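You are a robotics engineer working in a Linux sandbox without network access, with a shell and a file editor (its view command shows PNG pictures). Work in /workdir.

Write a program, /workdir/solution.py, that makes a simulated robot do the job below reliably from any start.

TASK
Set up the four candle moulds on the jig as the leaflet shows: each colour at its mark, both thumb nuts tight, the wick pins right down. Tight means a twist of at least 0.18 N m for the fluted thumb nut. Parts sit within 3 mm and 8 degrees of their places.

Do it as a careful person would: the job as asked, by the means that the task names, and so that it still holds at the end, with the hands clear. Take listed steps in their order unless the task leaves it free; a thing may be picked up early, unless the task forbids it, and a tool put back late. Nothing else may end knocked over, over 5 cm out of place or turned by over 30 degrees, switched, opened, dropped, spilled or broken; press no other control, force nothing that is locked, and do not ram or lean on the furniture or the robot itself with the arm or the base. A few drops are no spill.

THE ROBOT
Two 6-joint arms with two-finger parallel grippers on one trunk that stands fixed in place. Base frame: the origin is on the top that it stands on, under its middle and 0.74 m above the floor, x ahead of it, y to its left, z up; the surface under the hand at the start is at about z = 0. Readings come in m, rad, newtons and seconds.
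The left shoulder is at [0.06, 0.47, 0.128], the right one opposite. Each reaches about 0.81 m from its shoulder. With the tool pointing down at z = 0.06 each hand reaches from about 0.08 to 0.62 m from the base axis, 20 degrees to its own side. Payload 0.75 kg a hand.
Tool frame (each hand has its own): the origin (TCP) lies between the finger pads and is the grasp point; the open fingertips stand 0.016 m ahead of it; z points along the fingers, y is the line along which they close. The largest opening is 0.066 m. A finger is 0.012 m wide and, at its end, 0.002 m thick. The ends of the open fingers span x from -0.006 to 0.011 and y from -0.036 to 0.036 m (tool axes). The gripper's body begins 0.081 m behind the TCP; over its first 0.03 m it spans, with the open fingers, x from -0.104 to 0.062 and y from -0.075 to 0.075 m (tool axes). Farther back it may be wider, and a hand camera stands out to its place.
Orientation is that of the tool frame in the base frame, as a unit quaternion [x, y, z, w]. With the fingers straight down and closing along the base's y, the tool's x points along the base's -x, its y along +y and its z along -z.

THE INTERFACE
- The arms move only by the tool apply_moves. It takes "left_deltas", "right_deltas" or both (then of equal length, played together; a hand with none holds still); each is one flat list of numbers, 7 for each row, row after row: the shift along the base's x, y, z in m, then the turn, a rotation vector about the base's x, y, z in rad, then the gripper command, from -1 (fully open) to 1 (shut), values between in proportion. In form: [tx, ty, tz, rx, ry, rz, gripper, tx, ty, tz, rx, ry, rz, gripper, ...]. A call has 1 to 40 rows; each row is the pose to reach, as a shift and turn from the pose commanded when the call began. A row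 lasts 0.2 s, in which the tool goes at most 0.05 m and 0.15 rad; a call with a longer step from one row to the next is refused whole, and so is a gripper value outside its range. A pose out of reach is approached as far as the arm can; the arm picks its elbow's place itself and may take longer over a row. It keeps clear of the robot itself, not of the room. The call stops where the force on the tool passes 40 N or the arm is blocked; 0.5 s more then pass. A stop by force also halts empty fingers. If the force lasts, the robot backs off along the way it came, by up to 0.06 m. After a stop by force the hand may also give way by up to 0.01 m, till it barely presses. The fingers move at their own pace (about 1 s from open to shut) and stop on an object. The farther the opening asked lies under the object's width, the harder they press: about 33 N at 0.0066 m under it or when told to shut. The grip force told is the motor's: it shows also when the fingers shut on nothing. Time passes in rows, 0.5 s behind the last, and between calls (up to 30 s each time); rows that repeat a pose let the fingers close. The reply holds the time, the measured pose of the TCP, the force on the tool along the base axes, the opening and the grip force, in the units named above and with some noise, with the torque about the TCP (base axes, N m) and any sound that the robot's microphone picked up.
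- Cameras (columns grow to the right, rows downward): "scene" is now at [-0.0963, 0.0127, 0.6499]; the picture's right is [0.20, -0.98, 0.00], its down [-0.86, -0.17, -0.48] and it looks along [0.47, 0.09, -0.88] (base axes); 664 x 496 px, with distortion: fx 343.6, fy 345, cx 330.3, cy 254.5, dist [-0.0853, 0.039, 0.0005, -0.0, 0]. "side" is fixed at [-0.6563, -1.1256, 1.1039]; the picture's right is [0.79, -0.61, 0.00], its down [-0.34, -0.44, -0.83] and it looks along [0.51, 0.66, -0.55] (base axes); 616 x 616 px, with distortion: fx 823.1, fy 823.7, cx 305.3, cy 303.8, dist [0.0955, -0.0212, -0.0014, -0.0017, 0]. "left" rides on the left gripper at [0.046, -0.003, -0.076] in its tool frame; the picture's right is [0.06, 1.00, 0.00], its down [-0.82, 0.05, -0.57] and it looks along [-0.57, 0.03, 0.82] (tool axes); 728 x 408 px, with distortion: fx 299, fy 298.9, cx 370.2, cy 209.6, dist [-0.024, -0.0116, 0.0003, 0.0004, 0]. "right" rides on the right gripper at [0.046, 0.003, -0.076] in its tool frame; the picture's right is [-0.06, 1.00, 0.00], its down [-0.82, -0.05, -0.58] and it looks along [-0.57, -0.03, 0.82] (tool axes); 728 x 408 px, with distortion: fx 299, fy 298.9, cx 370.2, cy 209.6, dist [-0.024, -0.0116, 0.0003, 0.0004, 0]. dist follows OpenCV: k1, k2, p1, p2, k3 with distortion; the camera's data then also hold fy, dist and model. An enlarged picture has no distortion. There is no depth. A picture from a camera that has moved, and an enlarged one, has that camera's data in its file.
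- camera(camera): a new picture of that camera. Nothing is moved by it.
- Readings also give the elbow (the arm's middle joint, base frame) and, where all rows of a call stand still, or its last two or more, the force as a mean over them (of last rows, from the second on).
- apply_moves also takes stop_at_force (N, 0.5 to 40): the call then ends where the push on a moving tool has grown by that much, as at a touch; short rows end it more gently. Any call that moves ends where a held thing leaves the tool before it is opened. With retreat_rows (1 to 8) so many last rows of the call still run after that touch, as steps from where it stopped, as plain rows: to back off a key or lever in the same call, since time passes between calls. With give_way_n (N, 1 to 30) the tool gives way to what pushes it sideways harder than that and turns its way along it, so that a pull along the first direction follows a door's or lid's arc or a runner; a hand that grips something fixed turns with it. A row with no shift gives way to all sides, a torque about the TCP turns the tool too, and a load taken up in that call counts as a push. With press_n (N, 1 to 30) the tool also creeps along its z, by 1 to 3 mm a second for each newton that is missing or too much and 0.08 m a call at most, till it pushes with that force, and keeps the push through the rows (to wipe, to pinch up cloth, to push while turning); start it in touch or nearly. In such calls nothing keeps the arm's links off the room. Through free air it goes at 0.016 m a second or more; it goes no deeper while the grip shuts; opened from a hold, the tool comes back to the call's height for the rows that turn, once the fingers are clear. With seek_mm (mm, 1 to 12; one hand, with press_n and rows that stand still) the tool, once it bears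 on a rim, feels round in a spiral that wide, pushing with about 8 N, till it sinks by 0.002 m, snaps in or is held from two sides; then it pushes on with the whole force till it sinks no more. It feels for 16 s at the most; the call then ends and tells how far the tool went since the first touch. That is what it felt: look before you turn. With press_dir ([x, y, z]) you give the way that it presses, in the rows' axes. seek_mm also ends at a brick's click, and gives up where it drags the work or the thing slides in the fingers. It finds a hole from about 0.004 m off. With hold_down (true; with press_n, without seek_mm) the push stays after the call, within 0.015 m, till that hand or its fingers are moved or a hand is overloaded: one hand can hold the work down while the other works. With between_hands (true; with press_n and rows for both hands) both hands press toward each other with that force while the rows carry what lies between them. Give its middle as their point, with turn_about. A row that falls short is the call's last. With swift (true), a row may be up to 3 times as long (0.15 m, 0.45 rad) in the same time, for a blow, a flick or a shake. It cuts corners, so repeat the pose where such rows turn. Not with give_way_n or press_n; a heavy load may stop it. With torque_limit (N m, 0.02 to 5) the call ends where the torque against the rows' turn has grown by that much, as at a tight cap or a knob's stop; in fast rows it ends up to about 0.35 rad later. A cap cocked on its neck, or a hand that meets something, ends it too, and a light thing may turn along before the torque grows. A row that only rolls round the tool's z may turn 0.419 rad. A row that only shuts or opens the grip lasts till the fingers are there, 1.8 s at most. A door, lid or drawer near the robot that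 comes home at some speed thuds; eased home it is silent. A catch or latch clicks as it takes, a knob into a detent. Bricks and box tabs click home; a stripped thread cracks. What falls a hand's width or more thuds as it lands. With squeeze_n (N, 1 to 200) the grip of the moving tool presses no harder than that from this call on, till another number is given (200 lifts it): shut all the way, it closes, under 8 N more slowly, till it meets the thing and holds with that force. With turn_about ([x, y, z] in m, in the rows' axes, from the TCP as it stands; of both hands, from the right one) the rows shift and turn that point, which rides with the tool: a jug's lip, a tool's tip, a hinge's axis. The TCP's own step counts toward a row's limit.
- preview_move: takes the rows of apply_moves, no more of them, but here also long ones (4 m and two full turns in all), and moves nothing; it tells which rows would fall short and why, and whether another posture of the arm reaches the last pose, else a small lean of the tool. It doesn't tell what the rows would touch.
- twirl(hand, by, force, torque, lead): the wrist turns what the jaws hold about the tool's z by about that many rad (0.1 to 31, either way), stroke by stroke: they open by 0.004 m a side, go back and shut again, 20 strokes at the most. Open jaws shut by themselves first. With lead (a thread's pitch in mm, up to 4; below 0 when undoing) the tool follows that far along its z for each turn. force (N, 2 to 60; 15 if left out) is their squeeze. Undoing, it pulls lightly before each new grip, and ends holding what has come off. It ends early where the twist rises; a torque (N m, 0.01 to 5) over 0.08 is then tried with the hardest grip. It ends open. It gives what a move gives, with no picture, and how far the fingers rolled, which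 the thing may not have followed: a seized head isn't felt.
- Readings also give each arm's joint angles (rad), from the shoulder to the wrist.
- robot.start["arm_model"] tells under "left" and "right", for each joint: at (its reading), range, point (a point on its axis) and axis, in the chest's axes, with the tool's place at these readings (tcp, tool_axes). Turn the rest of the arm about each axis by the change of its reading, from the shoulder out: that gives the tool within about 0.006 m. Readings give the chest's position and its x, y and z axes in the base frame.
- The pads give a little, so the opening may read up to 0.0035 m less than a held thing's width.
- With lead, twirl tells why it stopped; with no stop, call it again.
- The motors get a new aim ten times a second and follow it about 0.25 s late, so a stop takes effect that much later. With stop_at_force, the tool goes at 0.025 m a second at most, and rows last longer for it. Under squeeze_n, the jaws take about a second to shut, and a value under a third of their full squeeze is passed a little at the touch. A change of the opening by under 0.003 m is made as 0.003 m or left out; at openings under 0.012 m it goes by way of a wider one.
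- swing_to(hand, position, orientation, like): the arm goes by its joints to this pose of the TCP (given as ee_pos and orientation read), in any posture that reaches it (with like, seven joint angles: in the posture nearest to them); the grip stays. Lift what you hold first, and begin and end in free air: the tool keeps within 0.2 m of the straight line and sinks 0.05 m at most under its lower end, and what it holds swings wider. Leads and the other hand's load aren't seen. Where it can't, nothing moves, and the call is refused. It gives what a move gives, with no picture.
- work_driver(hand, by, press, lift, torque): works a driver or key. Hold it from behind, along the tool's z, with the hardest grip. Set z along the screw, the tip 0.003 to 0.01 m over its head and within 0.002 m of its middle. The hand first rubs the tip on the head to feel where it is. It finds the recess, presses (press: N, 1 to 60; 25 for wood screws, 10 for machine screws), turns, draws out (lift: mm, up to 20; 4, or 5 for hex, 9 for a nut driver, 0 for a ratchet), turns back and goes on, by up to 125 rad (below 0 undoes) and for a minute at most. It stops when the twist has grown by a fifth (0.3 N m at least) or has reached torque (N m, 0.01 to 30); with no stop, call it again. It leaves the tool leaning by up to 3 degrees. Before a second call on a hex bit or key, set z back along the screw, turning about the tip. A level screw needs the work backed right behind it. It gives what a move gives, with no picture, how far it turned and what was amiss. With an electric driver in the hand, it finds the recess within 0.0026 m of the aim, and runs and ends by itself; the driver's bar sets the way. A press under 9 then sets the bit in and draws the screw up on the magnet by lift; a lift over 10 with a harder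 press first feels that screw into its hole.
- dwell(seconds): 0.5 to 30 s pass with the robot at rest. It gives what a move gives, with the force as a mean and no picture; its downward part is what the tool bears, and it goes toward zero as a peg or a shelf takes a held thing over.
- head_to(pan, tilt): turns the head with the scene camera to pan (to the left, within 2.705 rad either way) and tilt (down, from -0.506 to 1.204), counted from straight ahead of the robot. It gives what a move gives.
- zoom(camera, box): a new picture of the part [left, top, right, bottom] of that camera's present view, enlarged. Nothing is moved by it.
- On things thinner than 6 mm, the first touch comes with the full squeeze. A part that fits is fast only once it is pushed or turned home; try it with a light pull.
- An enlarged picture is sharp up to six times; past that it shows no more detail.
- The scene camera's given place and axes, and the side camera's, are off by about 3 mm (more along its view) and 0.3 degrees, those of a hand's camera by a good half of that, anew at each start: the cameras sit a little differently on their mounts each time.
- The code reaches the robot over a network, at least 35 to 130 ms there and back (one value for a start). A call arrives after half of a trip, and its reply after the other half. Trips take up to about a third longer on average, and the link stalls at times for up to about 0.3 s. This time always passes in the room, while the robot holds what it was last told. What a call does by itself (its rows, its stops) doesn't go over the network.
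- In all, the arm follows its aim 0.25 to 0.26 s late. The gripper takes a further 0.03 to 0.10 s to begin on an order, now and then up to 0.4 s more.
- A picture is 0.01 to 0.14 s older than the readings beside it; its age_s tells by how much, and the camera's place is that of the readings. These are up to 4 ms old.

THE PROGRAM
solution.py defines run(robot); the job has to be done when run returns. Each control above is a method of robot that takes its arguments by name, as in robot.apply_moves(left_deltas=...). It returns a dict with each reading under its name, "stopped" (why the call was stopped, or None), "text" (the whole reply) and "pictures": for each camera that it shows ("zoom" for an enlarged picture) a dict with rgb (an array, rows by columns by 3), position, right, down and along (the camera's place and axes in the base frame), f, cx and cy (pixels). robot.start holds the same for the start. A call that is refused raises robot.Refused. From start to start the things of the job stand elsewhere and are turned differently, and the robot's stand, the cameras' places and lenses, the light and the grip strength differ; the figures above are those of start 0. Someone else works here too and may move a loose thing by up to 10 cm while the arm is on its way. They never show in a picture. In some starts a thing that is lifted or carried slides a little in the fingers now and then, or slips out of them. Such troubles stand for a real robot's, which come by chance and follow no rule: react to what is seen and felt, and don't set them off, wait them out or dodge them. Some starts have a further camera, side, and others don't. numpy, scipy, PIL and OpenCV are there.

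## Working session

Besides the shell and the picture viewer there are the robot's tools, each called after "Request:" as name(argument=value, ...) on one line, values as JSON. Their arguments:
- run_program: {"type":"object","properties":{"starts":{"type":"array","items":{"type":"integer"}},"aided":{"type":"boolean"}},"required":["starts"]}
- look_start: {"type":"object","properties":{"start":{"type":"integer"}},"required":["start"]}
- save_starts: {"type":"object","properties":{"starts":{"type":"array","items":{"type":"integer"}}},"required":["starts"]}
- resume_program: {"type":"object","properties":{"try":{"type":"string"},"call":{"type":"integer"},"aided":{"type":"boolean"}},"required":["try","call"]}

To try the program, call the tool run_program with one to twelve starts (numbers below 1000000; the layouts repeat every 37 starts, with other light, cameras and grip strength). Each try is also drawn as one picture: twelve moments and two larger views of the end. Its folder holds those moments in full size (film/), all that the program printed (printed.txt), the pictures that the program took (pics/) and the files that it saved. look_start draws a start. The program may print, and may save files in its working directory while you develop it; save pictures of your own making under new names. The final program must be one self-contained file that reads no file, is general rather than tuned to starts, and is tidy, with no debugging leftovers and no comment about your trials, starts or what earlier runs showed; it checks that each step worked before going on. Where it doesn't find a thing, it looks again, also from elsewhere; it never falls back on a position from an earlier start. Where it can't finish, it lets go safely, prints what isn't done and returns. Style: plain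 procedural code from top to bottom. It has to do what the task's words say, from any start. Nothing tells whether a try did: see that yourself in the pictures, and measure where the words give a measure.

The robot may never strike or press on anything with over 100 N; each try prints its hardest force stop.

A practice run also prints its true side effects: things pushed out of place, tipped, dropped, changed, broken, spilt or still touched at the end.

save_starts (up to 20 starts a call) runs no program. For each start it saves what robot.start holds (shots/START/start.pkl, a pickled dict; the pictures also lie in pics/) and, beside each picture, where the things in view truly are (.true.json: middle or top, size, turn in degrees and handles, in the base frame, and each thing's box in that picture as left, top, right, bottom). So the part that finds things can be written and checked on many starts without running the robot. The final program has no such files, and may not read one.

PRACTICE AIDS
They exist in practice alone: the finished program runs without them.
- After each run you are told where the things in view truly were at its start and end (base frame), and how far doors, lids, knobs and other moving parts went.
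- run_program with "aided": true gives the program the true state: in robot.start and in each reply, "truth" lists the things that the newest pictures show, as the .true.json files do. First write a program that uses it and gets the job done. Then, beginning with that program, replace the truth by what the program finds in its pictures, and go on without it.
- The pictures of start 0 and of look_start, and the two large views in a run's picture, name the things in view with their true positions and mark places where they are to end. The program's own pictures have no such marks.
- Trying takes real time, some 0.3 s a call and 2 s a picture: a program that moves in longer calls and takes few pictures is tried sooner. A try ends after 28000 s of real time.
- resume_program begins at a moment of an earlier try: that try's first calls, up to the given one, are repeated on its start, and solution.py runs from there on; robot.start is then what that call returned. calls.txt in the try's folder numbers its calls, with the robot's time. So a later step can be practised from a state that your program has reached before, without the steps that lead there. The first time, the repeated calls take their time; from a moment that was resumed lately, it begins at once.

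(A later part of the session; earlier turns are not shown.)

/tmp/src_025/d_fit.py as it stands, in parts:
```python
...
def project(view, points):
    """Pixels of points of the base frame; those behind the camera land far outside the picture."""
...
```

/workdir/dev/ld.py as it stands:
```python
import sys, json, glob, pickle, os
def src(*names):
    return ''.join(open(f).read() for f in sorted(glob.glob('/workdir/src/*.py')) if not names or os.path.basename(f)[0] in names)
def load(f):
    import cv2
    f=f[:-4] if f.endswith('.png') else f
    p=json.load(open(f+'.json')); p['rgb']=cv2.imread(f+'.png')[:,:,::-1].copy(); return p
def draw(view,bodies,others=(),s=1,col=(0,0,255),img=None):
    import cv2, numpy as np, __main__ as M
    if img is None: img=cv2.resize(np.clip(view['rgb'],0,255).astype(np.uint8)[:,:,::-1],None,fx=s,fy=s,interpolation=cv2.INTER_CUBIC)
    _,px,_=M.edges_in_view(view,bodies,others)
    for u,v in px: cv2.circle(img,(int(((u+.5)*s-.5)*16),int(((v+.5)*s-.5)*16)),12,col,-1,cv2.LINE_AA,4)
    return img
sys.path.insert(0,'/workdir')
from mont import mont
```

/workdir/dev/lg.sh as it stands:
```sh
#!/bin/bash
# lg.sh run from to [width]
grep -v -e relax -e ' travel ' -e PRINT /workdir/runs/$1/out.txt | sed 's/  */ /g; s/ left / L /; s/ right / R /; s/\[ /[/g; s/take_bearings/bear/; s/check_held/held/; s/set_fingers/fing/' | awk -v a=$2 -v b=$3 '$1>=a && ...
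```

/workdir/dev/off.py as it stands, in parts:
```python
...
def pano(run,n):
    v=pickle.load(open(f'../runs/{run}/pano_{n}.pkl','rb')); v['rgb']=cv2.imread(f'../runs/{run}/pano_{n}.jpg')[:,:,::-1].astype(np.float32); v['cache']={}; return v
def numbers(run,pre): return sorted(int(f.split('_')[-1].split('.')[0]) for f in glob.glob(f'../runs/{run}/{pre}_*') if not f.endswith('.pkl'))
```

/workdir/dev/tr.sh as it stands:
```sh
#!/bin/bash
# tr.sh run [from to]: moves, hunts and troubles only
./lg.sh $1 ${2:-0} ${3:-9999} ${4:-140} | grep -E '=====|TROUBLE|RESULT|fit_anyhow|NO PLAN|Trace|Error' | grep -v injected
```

```bash
cd /workdir/dev; bash tr.sh 025_start129 | tail -50; echo ------; bash tr.sh 025_start130 | tail -40; cat off.py; cat dbg.py
```

```text
 18 13 ===== teal seal -> teal seal R 1.10 tilt -0.0 cant 0.0 head -22.7 20.0 at [549.0 -320.4 0. ] to [235.8 37.4 16. ]
 57 101 ===== yellow seal -> yellow seal L 0.39 tilt 8.0 cant 0.0 head -30.8 20.0 at [273.1 304.6 0. ] to [236.0 -38.6 16. ]
 98 169 ===== purple seal -> table L 5.37 tilt -0.0 cant 0.0 head 32.9 20.0 at [551.9 294.3 0. ] to [100. 0. 0.]
116 205 ===== purple seal -> purple seal R 0.18 tilt -0.0 cant 0.0 head 90.0 20.0 at [99.4 -0.5 -0. ] to [236.3 -128.6 16. ]
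123 227 TROUBLE Trouble('the purple seal is not where it was')
136 235 ===== purple seal -> purple seal R 0.17 tilt -0.0 cant 0.0 head 88.9 20.0 at [89.6 -29.5 0. ] to [236.3 -128.6 16. ]
176 287 ===== pink seal -> table R 5.45 tilt -0.0 cant 0.0 head 45.0 20.0 at [372.2 -176.4 0. ] to [100. 0. 0.]
194 316 ===== pink seal -> pink seal L 0.34 tilt -0.0 cant 0.0 head -74.6 20.0 at [100.2 0.5 -0. ] to [235.5 127.4 16. ]
239 367 ===== pink tube -> pink tube L 2.24 tilt 16.0 cant 0.0 head -45.0 56.5 at [448.2 24.2 0. ] to [235.5 127.4 24. ]
265 400 ===== teal tube -> teal tube L 0.19 tilt -0.0 cant 0.0 head -14.8 50.6 at [404.7 142.2 0. ] to [235.8 37.4 24. ]
311 443 fit_anyhow teal tube 0.87 point [484.9 -24.6 5. ] [487.8 -29.4 20.0] lean 90.3 low 0.1
311 443 ===== yellow tube -> yellow tube L 0.69 tilt 8.0 cant 0.0 head -5.9 54.6 at [355.7 368.8 0. ] to [236.0 -38.6 24. ]
323 482 TROUBLE Trouble('the L arm was stopped: stopped in row 7 (left hand): the held thing left the tool; the commanded pose is now the me
358 509 fit_anyhow yellow tube 0.85 point [259.9 293.4 5. ] [272.2 302.1 22.5] lean 91.0 low 0.2
358 509 ===== purple tube -> purple tube L 5.48 tilt -24.0 cant 0.0 head -2.8 55.6 at [204.2 429.3 0. ] to [236.3 -128.6 24. ]
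384 567 ===== yellow tube -> yellow tube L 13.29 tilt 56.9 cant 0.0 head 31.6 61.1 at [302.0 320.5 21.7 ] to [236.0 -38.6 24. ]
411 605 ===== nut -> table R 3.56 tilt -16.0 cant 0.0 head -174.9 40.8 at [453.3 -34.3 0. ] to [100. 0. 0.]
455 675 TROUBLE Trouble('no hand gets at a tube')
490 707 fit_anyhow teal tube 0.95 point [496.9 -27.6 5. ] [505.9 -26.6 19.7] lean 89.5 low -0.1
499 744 TROUBLE Trouble('no hand gets at a tube')
533 775 fit_anyhow teal tube 0.94 point [499.9 -24.6 5. ] [509.8 -24.2 18.9] lean 89.2 low -1.2
542 815 TROUBLE Trouble('no hand gets at a tube')
576 846 fit_anyhow teal tube 0.91 point [505.9 -24.6 5. ] [511.8 -22.1 18.4] lean 88.7 low -2.0
585 884 TROUBLE Trouble('no hand gets at a tube')
620 916 fit_anyhow teal tube 0.92 point [505.9 -24.6 5. ] [512.3 -21.8 18.3] lean 91.2 low -2.1
629 952 TROUBLE Trouble('no hand gets at a tube')
663 984 fit_anyhow teal tube 0.92 point [505.9 -24.6 5. ] [512.5 -22.0 18.3] lean 88.6 low -2.2
672 1018 TROUBLE Trouble('no hand gets at a tube')
707 1050 fit_anyhow teal tube 0.90 point [511.9 -24.6 5. ] [512.2 -21.9 18.3] lean 88.8 low -2.0
------
 18 14 ===== teal seal -> teal seal L 0.32 tilt -0.0 cant 0.0 head -55.7 20.0 at [177.9 -31.2 0. ] to [294.8 41.3 16. ]
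 61 104 ===== yellow seal -> yellow seal L 0.80 tilt 8.0 cant 0.0 head 40.7 20.0 at [486.2 177.9 0. ] to [295.0 -34.6 16. ]
104 148 fit_anyhow yellow seal 0.95 point [501.9 171.3 5. ] [501.6 171.9 6.1] lean 0.4 low 1.9
104 148 ===== yellow seal -> yellow seal L 1.24 tilt 8.0 cant 0.0 head 103.7 20.0 at [501.6 171.9 0. ] to [295.0 -34.6 16. ]
137 203 ===== pink seal -> table R 5.37 tilt -0.0 cant 0.0 head 15.0 20.0 at [262.4 -383.2 0. ] to [190. 0. 0.]
167 268 ===== pink seal -> pink seal L 0.36 tilt -0.0 cant 0.0 head -74.8 20.0 at [189.1 0.4 0. ] to [294.6 131.3 16. ]
209 318 ===== purple seal -> table L 5.65 tilt -0.0 cant 0.0 head -86.1 20.0 at [229.4 400.4 0. ] to [100. -45. 0.]
227 342 ===== purple seal -> purple seal R 0.29 tilt -0.0 cant 0.0 head 89.9 20.0 at [99.7 -44.8 -0. ] to [295.3 -124.6 16. ]
273 391 ===== pink tube -> pink tube L 0.13 tilt -0.0 cant 0.0 head -45.0 56.5 at [250.7 247.4 0. ] to [294.6 131.3 24. ]
300 421 ===== teal tube -> teal tube L 0.19 tilt -0.0 cant 0.0 head 9.9 50.6 at [384.7 409.5 0. ] to [294.8 41.3 24. ]
304 428 TROUBLE Trouble('the teal tube is not where it was')
316 433 ===== teal tube -> teal tube L 0.20 tilt -0.0 cant 0.0 head 9.7 50.6 at [307.5 396.9 0. ] to [294.8 41.3 24. ]
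349 482 fit_anyhow teal tube 0.31 point [294.8 41.3 32. ] [305.4 43.6 29.6] lean 87.7 low 8.0
372 538 fit_anyhow teal tube 0.88 point [362.7 62.7 11. ] [365.3 62.6 20.5] lean 90.0 low 0.5
372 538 ===== yellow tube -> yellow tube L 1.23 tilt 8.0 cant 0.0 head 4.4 54.6 at [333.0 312.6 0. ] to [295.0 -34.6 24. ]
404 599 ===== purple tube -> purple tube R 0.18 tilt -0.0 cant 0.0 head 81.5 55.6 at [122.3 42.7 0. ] to [295.3 -124.6 24. ]
430 635 ===== teal tube -> teal tube L 34.53 tilt 57.9 cant 0.7 head -92.2 50.6 at [364.6 27.6 19.9] to [294.8 41.3 24. ]
448 664 TROUBLE Trouble('the fingers have not closed on the teal tube')
482 701 fit_anyhow teal tube 0.86 point [363.6 62.4 14. ] [366.0 61.8 20.3] lean 89.9 low 0.1
482 701 ===== teal tube -> table L 39.43 tilt 5.9 cant 1.3 head -90.9 50.6 at [365.6 26.8 20.1] to [139.7 50.2 19.7 ]
499 750 TROUBLE Trouble('the fingers have not closed on the teal tube')
535 790 fit_anyhow teal tube 0.86 point [363.6 62.4 14. ] [366.0 61.8 20.4] lean 89.8 low 0.1
535 790 ===== teal tube -> table L 39.63 tilt 2.1 cant -1.4 head 89.4 50.6 at [365.7 26.8 20.1] to [90.2 99.7 19.7 ]
553 847 TROUBLE Trouble('the fingers have not closed on the teal tube')
589 887 fit_anyhow teal tube 0.84 point [363.6 62.4 14. ] [366.1 61.6 20.4] lean 89.5 low -0.0
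589 887 ===== teal tube -> table R 41.56 tilt 10.4 cant -1.6 head 89.4 50.6 at [365.6 26.6 20.2] to [139.7 50.2 19.7 ]
603 930 TROUBLE Trouble('the fingers have not closed on the teal tube')
639 969 fit_anyhow teal tube 0.85 point [362.7 62.7 11. ] [366.0 61.7 20.3] lean 90.2 low 0.0
639 969 ===== teal tube -> table R 41.47 tilt -10.2 cant 1.4 head -90.7 50.6 at [365.5 26.7 20.1] to [139.7 50.2 19.7 ]
655 1013 TROUBLE Trouble('the fingers have not closed on the teal tube')
690 1052 fit_anyhow teal tube 0.87 point [363.6 62.4 14. ] [366.1 61.8 20.4] lean 90.1 low 0.3
690 1052 ===== teal tube -> table L 43.30 tilt -14.1 cant 1.1 head -90.6 50.6 at [365.6 26.8 20.0] to [139.7 50.2 19.7 ]
707 1107 TROUBLE Trouble('the fingers have not closed on the teal tube')
743 1147 fit_anyhow teal tube 0.86 point [363.6 62.4 14. ] [366.1 61.8 20.4] lean 90.3 low -0.0
# offline helpers: load a saved state of a run and its pictures
from ld import *
exec(src())
import zlib
np.set_printoptions(precision=2, suppress=True, linewidth=200)
U=np.r_[[1000]*3,[57.3]*3]
@functools.cache
def log(run): return {d['n']:d for d in pickle.load(open(f'../runs/{run}/log.pkl','rb'))}
@functools.cache
def files(run):
    N=[n for n,d in log(run).items() if d['call'] in('camera','zoom')]
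    F=sorted(glob.glob(f'../runs/{run}/pics/*.png'),key=lambda f:int(os.path.basename(f).split('_')[0]))[-len(N):]
    return dict(zip(N,F))
def state(run,n):
    c,a,p,q=pickle.loads(zlib.decompress(open(f'../runs/{run}/state_{n}.bin','rb').read())); cell.update(c); arms.update(a); parts[:]=p; places[:]=q
    for x in parts: x['model']=part_model(x['kind'],x['colour']); x.update({k:v for k,v in new_part(x['kind'],x['colour']).items() if k not in x or k=='hue'})
def at(run,n):
    L=log(run); k=max(k for k in L if k<=n and 'left_ee_pos' in L[k]); take_readings(L[k])
def view_at(run,n,hand):
    at(run,n); v=make_view(load(files(run)[n])); v['pose']=tool_pose(hand)@arms[hand]['eye']; return v
def pano(run,n):
    v=pickle.load(open(f'../runs/{run}/pano_{n}.pkl','rb')); v['rgb']=cv2.imread(f'../runs/{run}/pano_{n}.jpg')[:,:,::-1].astype(np.float32); v['cache']={}; return v
def numbers(run,pre): return sorted(int(f.split('_')[-1].split('.')[0]) for f in glob.glob(f'../runs/{run}/{pre}_*') if not f.endswith('.pkl'))
import base64, zlib
OUT=open('out.txt','w')
def say(*a):
    OUT.write('%3d %5.0f '%(cell['robot'].n,cell['robot'].t)+' '.join(str(x).replace('\n','') if not isinstance(x,float) else '%.2f'%x for x in a)+'\n'); OUT.flush()
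FITS=[]; SH=[]
_fit_edges=fit_edges
def fit_edges(*a,**k):
    r=_fit_edges(*a,**k); SH.append(float(r[1])); return r
def watch(name,show):
    fn=globals()[name]
    def g(*a,**k):
        ctx={h:(tool_pose(h),arms[h].get('grip')) for h in HANDS}; ctx['i']=len(SH)
        try: r=fn(*a,**k)
        except Exception as e:
            say(name,'raised',repr(e)[:200]); raise
        try: say(name,*show(r,ctx,*a,**k))
        except Exception as e: say(name,'show failed',repr(e))
        return r
    globals()[name]=g
def shares(ctx): return '%.2f/%d'%(max(SH[ctx['i']:]+[0]),len(SH)-ctx['i'])
def keep(tag,hand,view,bodies,others):
    FITS.append(dict(tag=tag,n=cell['robot'].n,hand=hand,pose=view['pose'].copy(),bodies=[(name_of(m),p) for m,p in bodies],others=[(name_of(m),p) for m,p in others],width=arms[hand]['width']))
def name_of(m):
    if m is JIG: return ('jig',None)
    if m is RACK: return ('rack',None)
    for p in parts:
        if p['model'] is m: return (p['kind'],p['colour'])
    return ('hand',None)
def s_glide(r,ctx,hand,goal,*a,**k):
    L=cell['robot'].last
    return hand,'moved',gap(tool_pose(hand),ctx[hand][0])[:3]*1000,'off',gap(tool_pose(hand),goal)*U,'F',L[hand+'_contact_force'],'w',arms[hand]['width']*1000
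def s_bear(r,ctx,hand,view,bodies,others):
    keep('bear',hand,view,bodies,others+[hand_body(hand)]); return hand,float(r),gap(tool_pose(hand),ctx[hand][0])*U
def s_meas(r,ctx,hand,view,part,guess,doubt,least):
    keep('meas',hand,view,[body_of(part)],[hand_body(hand)]); return hand,part['name'],shares(ctx),'arm',gap(tool_pose(hand),ctx[hand][0])*U,'part',part['pose'][:3,3]*1000,float(yaw_of(part['pose'])/DEG),float(lean_of(part['pose'])/DEG)
def s_held(r,ctx,hand,view):
    a=arms[hand]; keep('held',hand,dict(view,pose=a['eye']),[(a['holds']['model'],a['grip'])],[hand_body(hand,np.eye(4))])
    return hand,shares(ctx),'change',gap(a['grip'],ctx[hand][1])*U,'foot',a['grip'][:3,3]*1000,'axis',a['grip'][:3,2]*57.3
def s_ahead(r,ctx,hand):
    T=held_pose(hand); P=min(places,key=lambda p:length(p['pose'][:2,3]-T[:2,3])+(p['kind']!=arms[hand]['holds']['kind']))
    return P['name'],'held off',gap(T,like(arms[hand]['holds'],P['pose'],T))*U
def s_nut(r,ctx,hand,part,place):
    return shares(ctx),(part['pose'][:3,3]-place['pose'][:3,3])*1000,'yaw',float(wrap(yaw_of(part['pose']),30*DEG)/DEG),'lean',float(lean_of(part['pose'])/DEG)
def s_send(hand):
    a=arms[hand]; L=cell['robot'].last
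    return hand,'q5',float(a['q'][5]),'lag',float((a['command'][5]-a['q'][5])*100),'twist',float(a['twist']),'F',L[hand+'_contact_force'],'w',a['width']*1000,'N',a['squeeze'],L.get('heard') or ''
watch('glide',s_glide); watch('take_bearings',s_bear); watch('measure',s_meas); watch('check_held',s_held); watch('look_ahead',s_ahead); watch('find_nut',s_nut)
watch('travel',lambda r,ctx,hand,goal,h:(hand,goal[:3,3]*1000,'off',gap(tool_pose(hand),goal)*U,'q',arms[hand]['q']))
watch('set_fingers',lambda r,ctx,hand,o,**k:(hand,float(o*1000),'w',arms[hand]['width']*1000,'N',arms[hand]['squeeze'],'moved',gap(tool_pose(hand),ctx[hand][0])*U))
watch('find_fingers',lambda r,ctx,hand,v:(hand,r)); watch('regain_command',lambda r,ctx,hand:(hand,arms[hand]['in step'],gap(tool_pose(hand),ctx[hand][0])*U))
watch('spin_nut',lambda r,ctx,hand,step:(r,step,*s_send(hand),'moved',gap(tool_pose(hand),ctx[hand][0])[:3]*1000))
watch('tighten_nut',lambda r,ctx,hand:(float(r),'moved',gap(tool_pose(hand),ctx[hand][0])*U))
watch('bring_over',lambda r,ctx,hand,pose,h:(float(r['cost']),'tool',r['tool'][:3,3]*1000,'tilt',float(-np.arcsin(r['tool'][2,0])/DEG),'head',float(heading_of(r['tool'])/DEG),'q',arms[hand]['q']))
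watch('sits',lambda r,ctx,*a:(r,)); watch('press_seal',lambda r,ctx,*a:(r,)); watch('enter',lambda r,ctx,*a:(r,)); watch('push_home',lambda r,ctx,*a:(r,))
watch('survey',lambda r,ctx:('missing',[p['name'] for p in loose_parts() if p['pose'] is None]))
def desc(part,T): return (None,) if T is None else (middle_of(part['model'],T)*1000,'lean',float(lean_of(T)/DEG),'low',float(lowest_of(part,T)*1000))
def s_any(r,ctx,part,views,point):
    pickle.dump(dict(index=[p is part for p in parts].index(True),kind=part['kind'],colour=part['colour'],point=point,res=r,views=[dict({k:x for k,x in v.items() if k not in('rgb','cache')},jpg=cv2.imencode('.jpg',v['rgb'][:,:,::-1].astype(np.uint8),[cv2.IMWRITE_JPEG_QUALITY,95])[1]) for v in views]),open('any_%d.pkl'%cell['robot'].n,'wb')); save_state()
    return part['name'],float(r[0]),'point',point*1000,*desc(part,r[1])
watch('fit_anyhow',s_any); watch('examine',lambda r,ctx,part,eye,point:(part['name'],point*1000,*desc(part,r)))
watch('look_down_on',lambda r,ctx,point,eyes,*a:(point*1000,None if r is None else (r['hand'],r['pose'][:3,3]*1000)))
watch('hunt',lambda r,ctx,part:(part['name'],bool(part['seat']),*desc(part,part['pose'])))
watch('follow_shaft',lambda r,ctx,hand,*a:(float(r),gap(arms[hand]['grip'],ctx[hand][1])*U))
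watch('high_side',lambda r,ctx,hand,view,part:(None if r is None else (r-part['pose'][:3,3])*1000,)); watch('push_down',lambda r,ctx,*a:(r,)); watch('press_pin',lambda r,ctx,*a:(r,))
watch('hover_over',lambda r,ctx,*a:(r[0],r[1][:3,3]*1000,'tilt',float(-np.arcsin(r[1][2,0])/DEG),'head',float(heading_of(r[1])/DEG)))
_close_up=close_up
def close_up(camera,view,point,radius):
    v=_close_up(camera,view,point,radius); v['n']=cell['robot'].n; return v
DROP=[None]; _drive=drive; _travel=travel; INTRAVEL=[False]
def travel(hand,*a):
    INTRAVEL[0]=True
    try: _travel(hand,*a)
    finally: INTRAVEL[0]=False
def drive(hand,path,*a,**k):
    if DROP[0] is not None and INTRAVEL[0] and arms[hand]['holds'] and len(path)>6:
        z=np.array([tool_pose(hand,q)[2,3] for q in path]); i0=int(np.argmax(z>min(0.17,z.max()-0.005))); i=i0+int(DROP[0]*(len(path)-1-i0)); DROP[0]=None
        _drive(hand,path[:i+1]); arms[hand]['opening']=min(arms[hand]['width']+0.015,0.066); part=arms[hand]['holds']; arms[hand]['holds']=None
        _drive(hand,path[i:i+3]); part['last seen']=tool_pose(hand)[:3,3]; say('DROPPED',part['name'],part['last seen']*1000,cell['robot'].last.get('heard'))
        raise Trouble('injected drop of the '+part['name'])
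    _drive(hand,path,*a,**k)
_send=send
def send(hand,commands,*a,**k):
    try: _send(hand,commands,*a,**k)
    finally:
        L=cell['robot'].last
        if L.get('heard'): say('HEARD',L['heard'])
        if cell['robot'].t>LIMIT[0]: LIMIT[0]+=1e9; raise TimeoutError('dev limit')
    if len(commands)==3 and commands[0] is commands[1]: say('  step',*s_send(hand))
LIMIT=[2100]
def save_state():
    c={k:v for k,v in cell.items() if k not in('robot','plain','overview')}
    c['plain']=dict(cell['plain'],rgb=np.zeros((cell['plain']['rgb'].shape),np.uint8),cache={})
    open('state_%d.bin'%cell['robot'].n,'wb').write(zlib.compress(pickle.dumps((c,arms,parts,places)),6))
def load_state(b):
    c,a,p,q=pickle.loads(zlib.decompress(base64.b64decode(b))); cell.update(c); arms.update(a); parts[:]=p; places[:]=q
    for x in parts: x['model']=part_model(x['kind'],x['colour']); x.setdefault('mishaps',0)
_carry_out=carry_out
def carry_out(move):
    save_state(); T=move['take']['tool']
    say('=====',move['part']['name'],'->',move['to'].get('name','table'),move['hand'],float(move['cost']),'tilt',float(-np.arcsin(T[2,0])/DEG),'cant',float(np.arcsin(T[2,1])/DEG),'head',float(heading_of(T)/DEG),move['take']['opening']*1000,'at',move['part']['pose'][:3,3]*1000,'to',move['to']['pose'][:3,3]*1000)
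    _carry_out(move)
_free_hands=free_hands
def free_hands():
    say('TROUBLE',repr(sys.exc_info()[1])[:200]); save_state(); _free_hands()
_check_seats=check_seats
def check_seats(view):
    save_state(); v=view; cv2.imwrite('pano_%d.jpg'%cell['robot'].n,np.clip(v['rgb'][:,:,::-1],0,255).astype(np.uint8),[cv2.IMWRITE_JPEG_QUALITY,95])
    pickle.dump({k:x for k,x in v.items() if k not in('rgb','cache')},open('pano_%d.pkl'%cell['robot'].n,'wb'))
    _check_seats(view)
import sys, builtins
def print(*a):
    say('PRINT',*a); builtins.print(cell['robot'].n,*[str(x)[:110] for x in a])
def finish():
    pickle.dump(LOG,open('log.pkl','wb')); pickle.dump(FITS,open('fits.pkl','wb'))
    if 'plain' in cell: save_state()
_run=run
def run(robot):
    robot=cell['robot']=Rec(robot)
    try: body(robot)
    except Exception as e: OUT.write(traceback.format_exc()); OUT.flush(); print(repr(e)[:150])
    builtins.print('t',round(robot.t)); finish()
def body(robot): _run(robot)
```

```bash
cd /workdir/dev; bash lg.sh 025_start130 428 500 200; ls ../runs/025_start130 | head -30; ls ../runs/025_start130/pics | wc -l
```

```text
428 634 fing R 55.70 w 55.8 N 0.1 moved [0.3 0.5 0.1 0.1 -0.1 0.0]
430 635 bear R 0.88 [0.0 -0.3 -0.2 0.0 0.0 0.0]
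430 635 measure R purple tube 0.82/1 arm [0.0 0.0 0.0 -0. -0. 0. ] part [294.8 -124.8 23.6] 0.1 0.1
430 635 sits True
430 635 ===== teal tube -> teal tube L 34.53 tilt 57.9 cant 0.7 head -92.2 50.6 at [364.6 27.6 19.9] to [294.8 41.3 24. ]
436 651 measure L teal tube 0.79/1 arm [1.1 -0.9 0.4 0.0 -0.0 -0.0] part [364.3 28.2 19.7] -179.9 89.9
437 653 glide L moved [-3.43 -25.2 -21.1] off [-0.7 1.7 -2.6 0.8 0.0 0.0] F [-6.5, 6.2, 3.4] w 50.7
438 653 measure L teal tube 0.81/1 arm [-0.0 0.0 0.0 0. 0. -0. ] part [364.3 28.3 19.8] -179.8 90.2
439 655 glide L moved [7.49 -28.5 -14.1] off [6.7 7.0 4.5 0.0 -0.3 0.9] F [-9.2, 22.5, 15.8] w 50.7
440 656 glide L moved [-2.62 0.7 1.7] off [4.1 -0.6 1.1 -0.1 -0.2 0.6] F [13.1, -8.9, -5.3] w 49.8
441 656 glide L moved [2.38 -5.4 -1.6] off [6.5 2.3 4.7 -0.4 -0.5 1.1 ] F [-5.1, 12.4, 12.0] w 50.3
442 657 glide L moved [-3.12 4.6 2.3] off [3.4 -1.5 1.8 -0.2 -0.3 1.0] F [13.4, -10.0, -4.4] w 50.0
443 658 glide L moved [2.92 -4.4 -2.1] off [6.3 2.5 4.9 -0.5 -0.1 1.2] F [-4.0, 11.5, 12.3] w 50.5
444 659 glide L moved [-2.95 4.2 1.9] off [3.3 -1.7 1.6 -0.2 0.1 0.5 ] F [12.1, -10.3, -4.9] w 50.0
445 660 glide L moved [3.56 -4.3 -2.6] off [6.9 2.4 4.3 -0.6 -0. 1.2] F [-4.6, 13.6, 13.5] w 50.5
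447 662 fing L 54.50 w 54.2 N 0.0 moved [1.7 0.2 0.3 -0.0 -0.1 0.2]
448 664 glide L moved [-5.15 62.6 33.5] off [-3.4 -0.5 -4.6 0.3 0.5 -0.3] F [8.1, -4.7, -6.3] w 54.6
448 664 TROUBLE Trouble('the fingers have not closed on the teal tube')
461 673 survey missing ['teal tube']
475 686 bear L 0.86 [-0.2 -0.6 -0.9 0.0 -0.0 0.0]
475 686 look_down_on [369.98 63.3 5. ] ('left', array([420.9, 150.9, 260.0]))
481 701 bear R 0.87 [-0.0 0.1 -0.6 -0.0 -0.0 0.0]
481 701 look_down_on [361.54 62.1 17. ] ('right', array([360.6, -117.8, 250.0]))
482 701 fit_anyhow teal tube 0.86 point [363.6 62.4 14. ] [366.0 61.8 20.3] lean 89.9 low 0.1
482 701 examine teal tube [369.98 63.3 5. ] [366.0 61.8 20.1] lean 89.9 low 0.0
482 701 hunt teal tube False [366.09 61.8 20.1] lean 89.9 low 0.0
482 701 ===== teal tube -> table L 39.43 tilt 5.9 cant 1.3 head -90.9 50.6 at [365.6 26.8 20.1] to [139.7 50.2 19.7 ]
487 737 measure L teal tube 1.00/1 arm [0.0 0.2 0.4 -0.0 0.0 -0.0] part [366.7 97.9 20.9] 179.5 90.5
488 739 glide L moved [4.2 -1.93 -33.7 ] off [-1.3 2.0 -5.1 0.7 0.5 -0.0] F [-1.5, 2.2, 3.3] w 50.7
489 739 measure L teal tube 1.00/1 arm [0.0 0.1 0.4 0.0 0. -0. ] part [366.8 97.6 20.8] 178.9 90.3
490 741 glide L moved [-0.1 -3.93 -27.7] off [-1.2 2.7 11.8 0.4 0.0 -0.9] F [-2.7, 6.7, 26.2] w 51.9
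491 742 glide L moved [0.16 0.0 0.0] off [-1.1 1.8 1.9 0.3 0.2 -0.4] F [2.0, -1.7, 14.7] w 51.7
492 743 glide L moved [0.11 0.0 0.0] off [-0.9 2.8 11.9 -0.0 -0.0 -0.3] F [-2.5, 8.0, 23.8] w 51.9
493 743 glide L moved [1.09 -1.1 0.2] off [0.0 0.7 2.2 0.0 -0.1 -0.1] F [-10.4, 13.6, 2.9] w 50.8
494 745 glide L moved [0.31 -0.0 -0.1] off [0.4 1.6 12.0 0.0 -0.1 -0.2] F [0.5, 3.9, 21.8] w 51.3
495 745 glide L moved [-0.08 0.0 0.1] off [0.2 0.7 2.2 -0.0 -0.0 -0.0] F [-10.1, 13.7, 3.3] w 50.8
496 746 glide L moved [0.17 -0.0 -0.1] off [0.5 1.6 12.0 -0.1 -0.0 -0.1] F [-0.3, 5.7, 21.0] w 51.3
498 748 fing L 55.30 w 54.9 N 0.1 moved [-0.1 -0.0 0.2 0.0 0.0 -0.0]
499 750 glide L moved [0.94 7.5 75.5 ] off [0.2 -0.2 -2.6 0.3 0.0 -0.0] F [0.0, -1.9, -6.4] w 54.9
499 750 TROUBLE Trouble('the fingers have not closed on the teal tube')
any_104.pkl
any_349.pkl
any_372.pkl
any_482.pkl
any_535.pkl
any_589.pkl
any_639.pkl
any_690.pkl
any_743.pkl
calls.txt
film
film.png
fits.pkl
log.pkl
out.txt
pano_18.jpg
pano_18.pkl
pano_273.jpg
pano_273.pkl
pano_316.jpg
pano_316.pkl
pano_341.jpg
pano_341.pkl
pano_461.jpg
pano_461.pkl
pano_514.jpg
pano_514.pkl
pano_568.jpg
pano_568.pkl
pano_618.jpg
648
```

```bash
cd /workdir/dev; bash lg.sh 025_start120 849 935 200; cat ../src/h_survey.py
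```

```text
849 1066 fit_anyhow nut 0.95 point [46.6 348.4 11. ] [47.8 346.4 17.4] lean 89.3 low 2.1
849 1066 examine nut [48.01 351.7 5. ] [47.8 346.4 15.3] lean 89.3 low -0.0
849 1066 hunt nut False [47.81 346.4 15.3] lean 89.3 low -0.0
849 1066 ===== nut -> table L 36.99 tilt 22.0 cant 13.3 head 43.6 40.8 at [42.6 340.4 15.2] to [119.5 -40.4 8.8]
854 1085 measure L nut 0.86/1 arm [0.2 0.0 0.7 0.0 -0.0 -0.0] part [41.5 340.4 15.3] -26.7 90.5
855 1087 glide L moved [2.49 8.7 -19.0] off [-0.7 -8.6 15.6 -0.1 -0.2 -0.1] F [-0.7, -1.0, 5.3] w 41.0
856 1087 measure L nut 0.89/1 arm [-0. -0.0 -0.1 0. -0. 0. ] part [41.3 340.6 15.3] -27.5 91.0
857 1088 glide L moved [1.09 -0.1 -3.1] off [-1.5 -21.1 38.8 0.2 -0.3 -0.1] F [-1.0, -1.0, 5.7] w 41.0
858 1089 glide L moved [-1.5 -5.7 8.65] off [-2.3 -22.7 38.3 0.5 -0.2 0.2] F [0.5, -2.9, 3.1] w 41.0
859 1092 glide L moved [1.86 5.1 -8.3] off [-1.2 -21.7 39.1 0.2 -0.5 0.0] F [0.7, -0.6, 5.4] w 41.0
860 1093 glide L moved [-1.9 0.01 6.5] off [-2.3 -17.6 36.6 1.3 -0.3 -0.0] F [-1.0, -9.4, -2.0] w 41.0
861 1095 glide L moved [1.13 -0.8 -7.2] off [-1.9 -22.6 38.4 0.3 -0.6 0.0] F [1.0, -1.2, 3.8] w 41.0
862 1096 glide L moved [-0.87 -1.2 5.9] off [-2.1 -19.7 35.3 1.1 -0.3 -0.1] F [-1.6, -9.1, -0.7] w 41.0
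863 1099 glide L moved [1.37 1.8 -6.0] off [-1.4 -22.0 38.3 0.3 -0.4 0.0] F [-0.3, -2.7, 3.3] w 41.0
865 1101 fing L 45.00 w 44.9 N 0.0 moved [-2.7 -20.2 34.2 0.8 -0.4 -0.1]
866 1103 glide L moved [-6.47 -48.6 95.7] off [-0.8 -21.6 39.0 -0.0 -0.3 -0.0] F [1.5, 8.2, -4.5] w 44.9
866 1103 TROUBLE Trouble('the fingers have not closed on the nut')
868 1105 regain_command L True [0.08 0.0 0.1 -0. 0.0 -0.1 ]
881 1113 survey missing ['nut']
895 1126 bear L 0.00 [-0.1 0.0 -0.3 -0.0 0.0 0. ]
895 1126 look_down_on [48.01 351.7 5. ] ('left', array([102.0, 444.5, 270.5]))
899 1132 bear L 0.00 [-0. 0. -0.0 -0. 0. 0. ]
899 1132 look_down_on [46.64 348.4 11. ] ('left', array([210.8, 254.5, 254.4]))
900 1132 fit_anyhow nut 0.94 point [46.6 348.4 11. ] [47.9 346.3 17.6] lean 90.2 low 2.3
900 1132 examine nut [48.01 351.7 5. ] [47.9 346.3 15.3] lean 90.2 low 0.0
900 1132 hunt nut False [47.99 346.3 15.3] lean 90.2 low 0.0
900 1132 ===== nut -> table L 41.73 tilt -5.6 cant -12.8 head -132.3 40.8 at [42.8 340.3 15.3] to [119.5 49.5 8.8]
904 1146 regain_command L True [-0.1 -0.03 0.2 -0.0 -0.0 -0.0]
905 1149 TROUBLE Trouble('the L arm does not get to where it is sent')
907 1151 regain_command L True [0.01 -0.1 0.3 0.0 -0.1 0.1 ]
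920 1160 survey missing []
920 1160 ===== nut -> table L 43.98 tilt -28.9 cant -12.8 head -138.2 40.8 at [42.8 340.3 15.3] to [120.4 50.4 13.2]
923 1175 measure L nut 0.85/1 arm [0.4 0.0 0.0 -0.0 -0.0 -0.0] part [41.5 340.4 15.4] 153.0 90.6
924 1176 glide L moved [1.73 9.0 -16.6] off [-5.0 -7.3 13.3 -0.6 -0.1 -0.4] F [-0.5, -2.5, 4.4] w 41.0
925 1176 measure L nut 0.77/1 arm [-0.0 0.1 0.2 0.0 -0.0 0. ] part [41.3 340.0 15.5 ] 152.7 91.3
926 1177 glide L moved [0.04 1.6 -1.3] off [-9.7 -19.9 37.0 -0. -0.6 -0.2] F [-2.0, -3.9, 2.6] w 41.0
927 1178 glide L moved [-0.96 -3.1 8.2 ] off [-9.1 -18.1 36.6 0.7 -0.9 -0.2] F [-2.7, -7.4, -0.3] w 41.0
928 1181 glide L moved [1.19 2.6 -6.5] off [-9.5 -20.4 38.6 0.0 -0.8 -0.4] F [-1.2, -4.9, 1.1] w 41.0
929 1182 glide L moved [-1.56 -4.8 7.4] off [-9.4 -20.3 37.6 0.2 -0.9 -0.4] F [-1.4, -4.8, 0.3] w 41.0
930 1184 glide raised Trouble('the L arm was stopped: it does not follow')
930 1184 TROUBLE Trouble('the L arm was stopped: it does not follow')
932 1187 regain_command L True [0.04 0.0 0.2 -0.0 -0.0 -0.0]
# ---------------------------------------------------------------- the survey of the table

SURE, LIKELY = 0.55, 0.42
TABLE_REACH = 0.72

parts = []
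places = []


def rack_model():
    model = new_model()
    add_prism(model, 4, (12, 85), 0, RACK_TOP)
    return model


RACK = rack_model()


def head_view(picture):
    view = make_view(picture)
    view["pose"] = view["read"] @ cell.get("head error", np.eye(4))
    return view


def panorama():
    """The head camera's whole view in three times the detail, put together from nine enlarged pictures."""
    plain = cell["plain"] = head_view(cell["robot"].camera(camera="scene")["pictures"]["scene"])
    height, width = plain["rgb"].shape[:2]
    f, size = 3 * plain["f"][0], (3 * width, 3 * height)
    total, weight = np.zeros(size[::-1] + (3,), np.float32), np.full(size[::-1], 1e-6, np.float32)
    for left in np.linspace(0, 0.64 * width, 3):
        for top in np.linspace(0, 0.64 * height, 3):
            box = [int(left), int(top), int(left + 0.36 * width), int(top + 0.36 * height)]
            tile = head_view(cell["robot"].zoom(camera="scene", box=box)["pictures"]["zoom"])
            scale = f / tile["f"][0]
            warp = np.c_[np.eye(2) * scale, 3 * plain["centre"] - scale * tile["centre"]]
            rows, columns = (np.minimum(np.arange(n), np.arange(n)[::-1]) for n in tile["rgb"].shape[:2])
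            fade = cv2.warpAffine(np.minimum.outer(rows, columns).astype(np.float32), warp, size)
            total += cv2.warpAffine(tile["rgb"], warp, size, borderMode=cv2.BORDER_REPLICATE) * fade[..., None]
            weight += fade
    return dict(plain, rgb=total / weight[..., None], f=np.array([f, f]), centre=3 * plain["centre"], dist=np.zeros(5), cache={})


def find_jig(view):
    """Finds the jig, and from its standing level on the table how far the head camera is off."""
    stances = [make_pose([0, 0, 0], rot_z(yaw)) for yaw in np.arange(-24, 25, 6) * DEG]
    found = spot(view, "jig", "steel", JIG, stances, np.array([0.28, 0.0]), 0.4, loose=(4 * MM, 0.4 * DEG), count=8)
    if not found or found[0][0] < SURE:
        return False
    seen, along = found[0][1], view["pose"][:3, 2]
    cell["jig"] = make_pose(seen[:3, 3] - along * seen[2, 3] / along[2], rot_z(yaw_of(seen)))
    view["pose"] = cell["plain"]["pose"] = cell["jig"] @ inverse(seen) @ view["pose"]
    cell["head error"] = inverse(view["read"]) @ view["pose"]
    return True


def list_the_work():
    """The parts, and their places in the order of the leaflet."""
    for kind in SEAT_Z:
        spots = [(None, y) for y in STUD_Y] if kind in ("bar", "nut") else STATION_Y.items()
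        for colour, y in spots:
            part = new_part(kind, None if kind == "pin" else colour)
            name = f"{colour} {kind}" if colour else f"{'left' if y > 0 else 'right'} {kind}"
            pose = cell["jig"] @ make_pose([0, y * MM, SEAT_Z[kind] * MM], rot_z(90 * DEG))
            parts.append(part)
            places.append({"kind": kind, "colour": part["colour"], "name": name, "y": y, "pose": pose, "part": None})


def places_for(part):
    return [place for place in places if place["part"] is None and (place["kind"], place["colour"]) == (part["kind"], part["colour"])]


def body_of(part):
    return part["model"], part["pose"]


def lose(part):
    """Forgets where a part is, but not where it was last."""
    if part["seat"]:
        part["seat"]["part"] = None
    if part["pose"] is not None:
        part["last seen"] = middle_of(*body_of(part))
    part["seat"] = part["pose"] = None


def fixed_bodies():
    """The jig and what is seated on it."""
    return [(JIG, cell["jig"])] + [body_of(part) for part in parts if part["seat"]]


def loose_parts():
    held = [arm["holds"] for arm in arms.values()]
    return [part for part in parts if not part["seat"] and not any(part is other for other in held)]


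def loose_bodies():
    """The rack and the parts that are known to lie about."""
    rack = [(RACK, cell["rack"])] if "rack" in cell else []
    return rack + [body_of(part) for part in loose_parts() if part["pose"] is not None]


def all_bodies(but=None):
    return [body for body in fixed_bodies() + loose_bodies() if but is None or body[1] is not but["pose"]]


def near(bodies, point, radius):
    return [(model, pose) for model, pose in bodies if length((middle_of(model, pose) - point)[:2]) < radius + radius_of(model)]


def is_taken(part, pose, share=0.35):
    """Whether another part is already known to be there, within a share of their sizes."""
    middle = middle_of(part["model"], pose)
    return any(length(middle_of(*body_of(other)) - middle) < share * (SPAN[part["kind"]] + SPAN[other["kind"]])
               for other in parts if other is not part and other["pose"] is not None)


def levelled(part, pose, stance):
    """A pose that was fitted, put back on the stance's height and lean."""
    turned = make_pose([0, 0, 0], rot_z(yaw_of(pose @ inverse(stance)))) @ stance
    return shifted(turned, (middle_of(part["model"], pose) - middle_of(part["model"], turned)) * [1, 1, 0])


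def sightings(view, part, others, odd):
    """Where on the table a part may be, as (score, pose); odd says whether it may also have fallen over."""
    kinds = [upright_stances(part)] + ([lying_stances(part)] if odd and part["kind"] == "tube" else [])
    return [(score, levelled(part, pose, stances[0])) for stances in kinds
            for score, pose in spot_part(view, part, stances, cell["jig"][:3, 3], TABLE_REACH, others)]


def recognise(view, wanted):
    """Gives each wanted part the place that matches it best: first the plain cases, then those half hidden or fallen."""
    for least, odd in ((SURE, False), (LIKELY, True)):
        missing, bodies = [part for part in wanted if part["pose"] is None], all_bodies()
        found = {part["name"]: part for part in missing}
        found = {name: sightings(view, part, bodies, odd) for name, part in found.items()}
        for score, pose, part in sorted([(*fit, part) for part in missing for fit in found[part["name"]]], key=lambda fit: -fit[0]):
            if score > least and part["pose"] is None and not is_taken(part, pose):
                part["pose"] = pose


def is_there(view, part, pose, slack, least):
    """Whether a part is seen at about a pose; nothing where it would be too well hidden to tell."""
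    body, middle = (part["model"], pose), middle_of(part["model"], pose)
    others = near(all_bodies(part), middle, 0.12)
    if len(edges_in_view(view, [body], others)[0]) < max(0.3 * len(edges_in_view(view, [body])[0]), 20):
        return None
    motion, share, _ = fit_edges([view], [body], [slack, slack, 0.5 * MM, 0.3 * DEG, 0.3 * DEG, 2 * DEG], others, middle, (5, 3, 2, 2))
    colour = max(colour_match(view, part["hue"], part["model"], motion @ pose, others), 0)
    return bool(share * colour ** 0.5 > least and length(carry(motion, middle) - middle) < 3 * slack)


def pins_in(rack):
    return [rack @ make_pose([0, y * RACK_PITCH * MM, PIN_FOOT * MM]) for y in (-1.5, -0.5, 0.5, 1.5)]


def find_rack(view):
    """The rack is under a row of evenly spaced black heads."""
    pin, best = part_model("pin"), (0.5, None)
    heads = likely_places(view, colour_map(view, "black"), SPAN["pin"], cell["jig"][:3, 3], TABLE_REACH, (PIN_FOOT + 100) * MM, 40)
    for a, b in itertools.combinations(heads * [1, 1, 0], 2):
        for share in (-0.5, 0.5, 1.5) if abs(length(b - a) - RACK_PITCH * MM) < 7 * MM else ():
            rack = make_pose(a + share * (b - a), rot_z(np.arctan2(a[0] - b[0], b[1] - a[1])))
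            motion, fitted, _ = fit_edges([view], [(RACK, rack)] + [(pin, pose) for pose in pins_in(rack)],
                                          [4 * MM, 4 * MM, 0.2 * MM, 0.1 * DEG, 0.1 * DEG, 4 * DEG], reaches=(12, 8, 4, 3, 2))
            best = max(best, (fitted, motion @ rack), key=lambda fit: fit[0])
    if best[1] is not None:
        cell["rack"] = make_pose(best[1][:3, 3] * [1, 1, 0], rot_z(yaw_of(best[1])))


def find_pins(view, wanted):
    """Gives the wanted pins those holes of the rack that are seen to have one."""
    if "rack" not in cell:
        find_rack(view)
    for pose in pins_in(cell["rack"]) if "rack" in cell else ():
        if wanted and not is_taken(wanted[0], pose) and is_there(view, wanted[0], pose, 2.5 * MM, 0.25):
            wanted.pop(0)["pose"] = pose


def look_round(pan, tilt):
    """Turns the head and takes in its whole view, placed by the jig where that is in sight."""
    take_readings(cell["robot"].head_to(pan=float(pan), tilt=float(tilt)))
    view = panorama()
    if "jig" in cell:
        motion, share, _ = fit_edges([view], fixed_bodies(), [2 * MM] * 3 + [0.2 * DEG] * 3, (), view["pose"][:3, 3], (8, 5, 3, 2))
        view["pose"] = inverse(motion) @ view["pose"] if share > 0.5 else view["pose"]
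    return view


def check_seats(view):
    """A seated part that has nothing on it may have been knocked off."""
    filled = [place for place in places if place["part"]]
    for index, place in enumerate(filled):
        bare = not any(abs(other["y"] - place["y"]) < 50 for other in filled[index + 1:])
        if bare and is_there(view, place["part"], place["part"]["pose"], 1.2 * MM, 0.2) is False:
            place["part"]["mishaps"] = 2
            lose(place["part"])


def survey():
    """With both hands out of the way, finds the jig and the loose parts from the head camera.

    A part that has had two mishaps may lie anyhow, and is left to the hunt.
    """
    for hand in HANDS:
        park(hand)
    for pan in (np.arctan2(cell["jig"][1, 3], 0.75),) if "jig" in cell else (0.05, 0.5, -0.4):
        view = look_round(pan, 1.0)
        if "jig" in cell or find_jig(view):
            break
    else:
        raise Trouble("the jig is not to be found")
    cell["big things"] = big_things(view, cell["jig"][0, 3] + 0.12)
    if not places:
        list_the_work()
    check_seats(view)
    for part in loose_parts():
        if part["pose"] is not None and (part["mishaps"] > 1 or is_there(view, part, part["pose"], 2.5 * MM, 0.3) is False):
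            lose(part)
    wanted = [part for part in loose_parts() if part["pose"] is None and part["mishaps"] < 2]
    find_pins(view, [part for part in wanted if part["kind"] == "pin"])
    recognise(view, [part for part in wanted if part["kind"] != "pin"])
```

```bash
cd /workdir/dev; cat > w1.py <<'E'
from off import *
import sys
def crop(run,n,pt,r=170):
    v=pano(run,n); u=project(v,np.array(pt)).astype(int); im=np.pad(v['rgb'],((r,r),(r,r),(0,0)))[u[1]:u[1]+2*r,u[0]:u[0]+2*r]
    return cv2.resize(im,(680,680),interpolation=cv2.INTER_CUBIC)
ims=[]
for run,n,pt in(('025_start120',881,[0.045,0.36,0.02]),('025_start129',None,[0.5,-0.024,0.02]),('025_start130',461,[0.36,0.06,0.02])):
    n=n or [k for k in numbers(run,'pano') if k>455][0]
    ims.append(crop(run,n,pt))
cv2.imwrite('/tmp/a.png',np.clip(np.hstack(ims)[:,:,::-1],0,255).astype(np.uint8))
E
python3 w1.py
```

```text
(no output)
```

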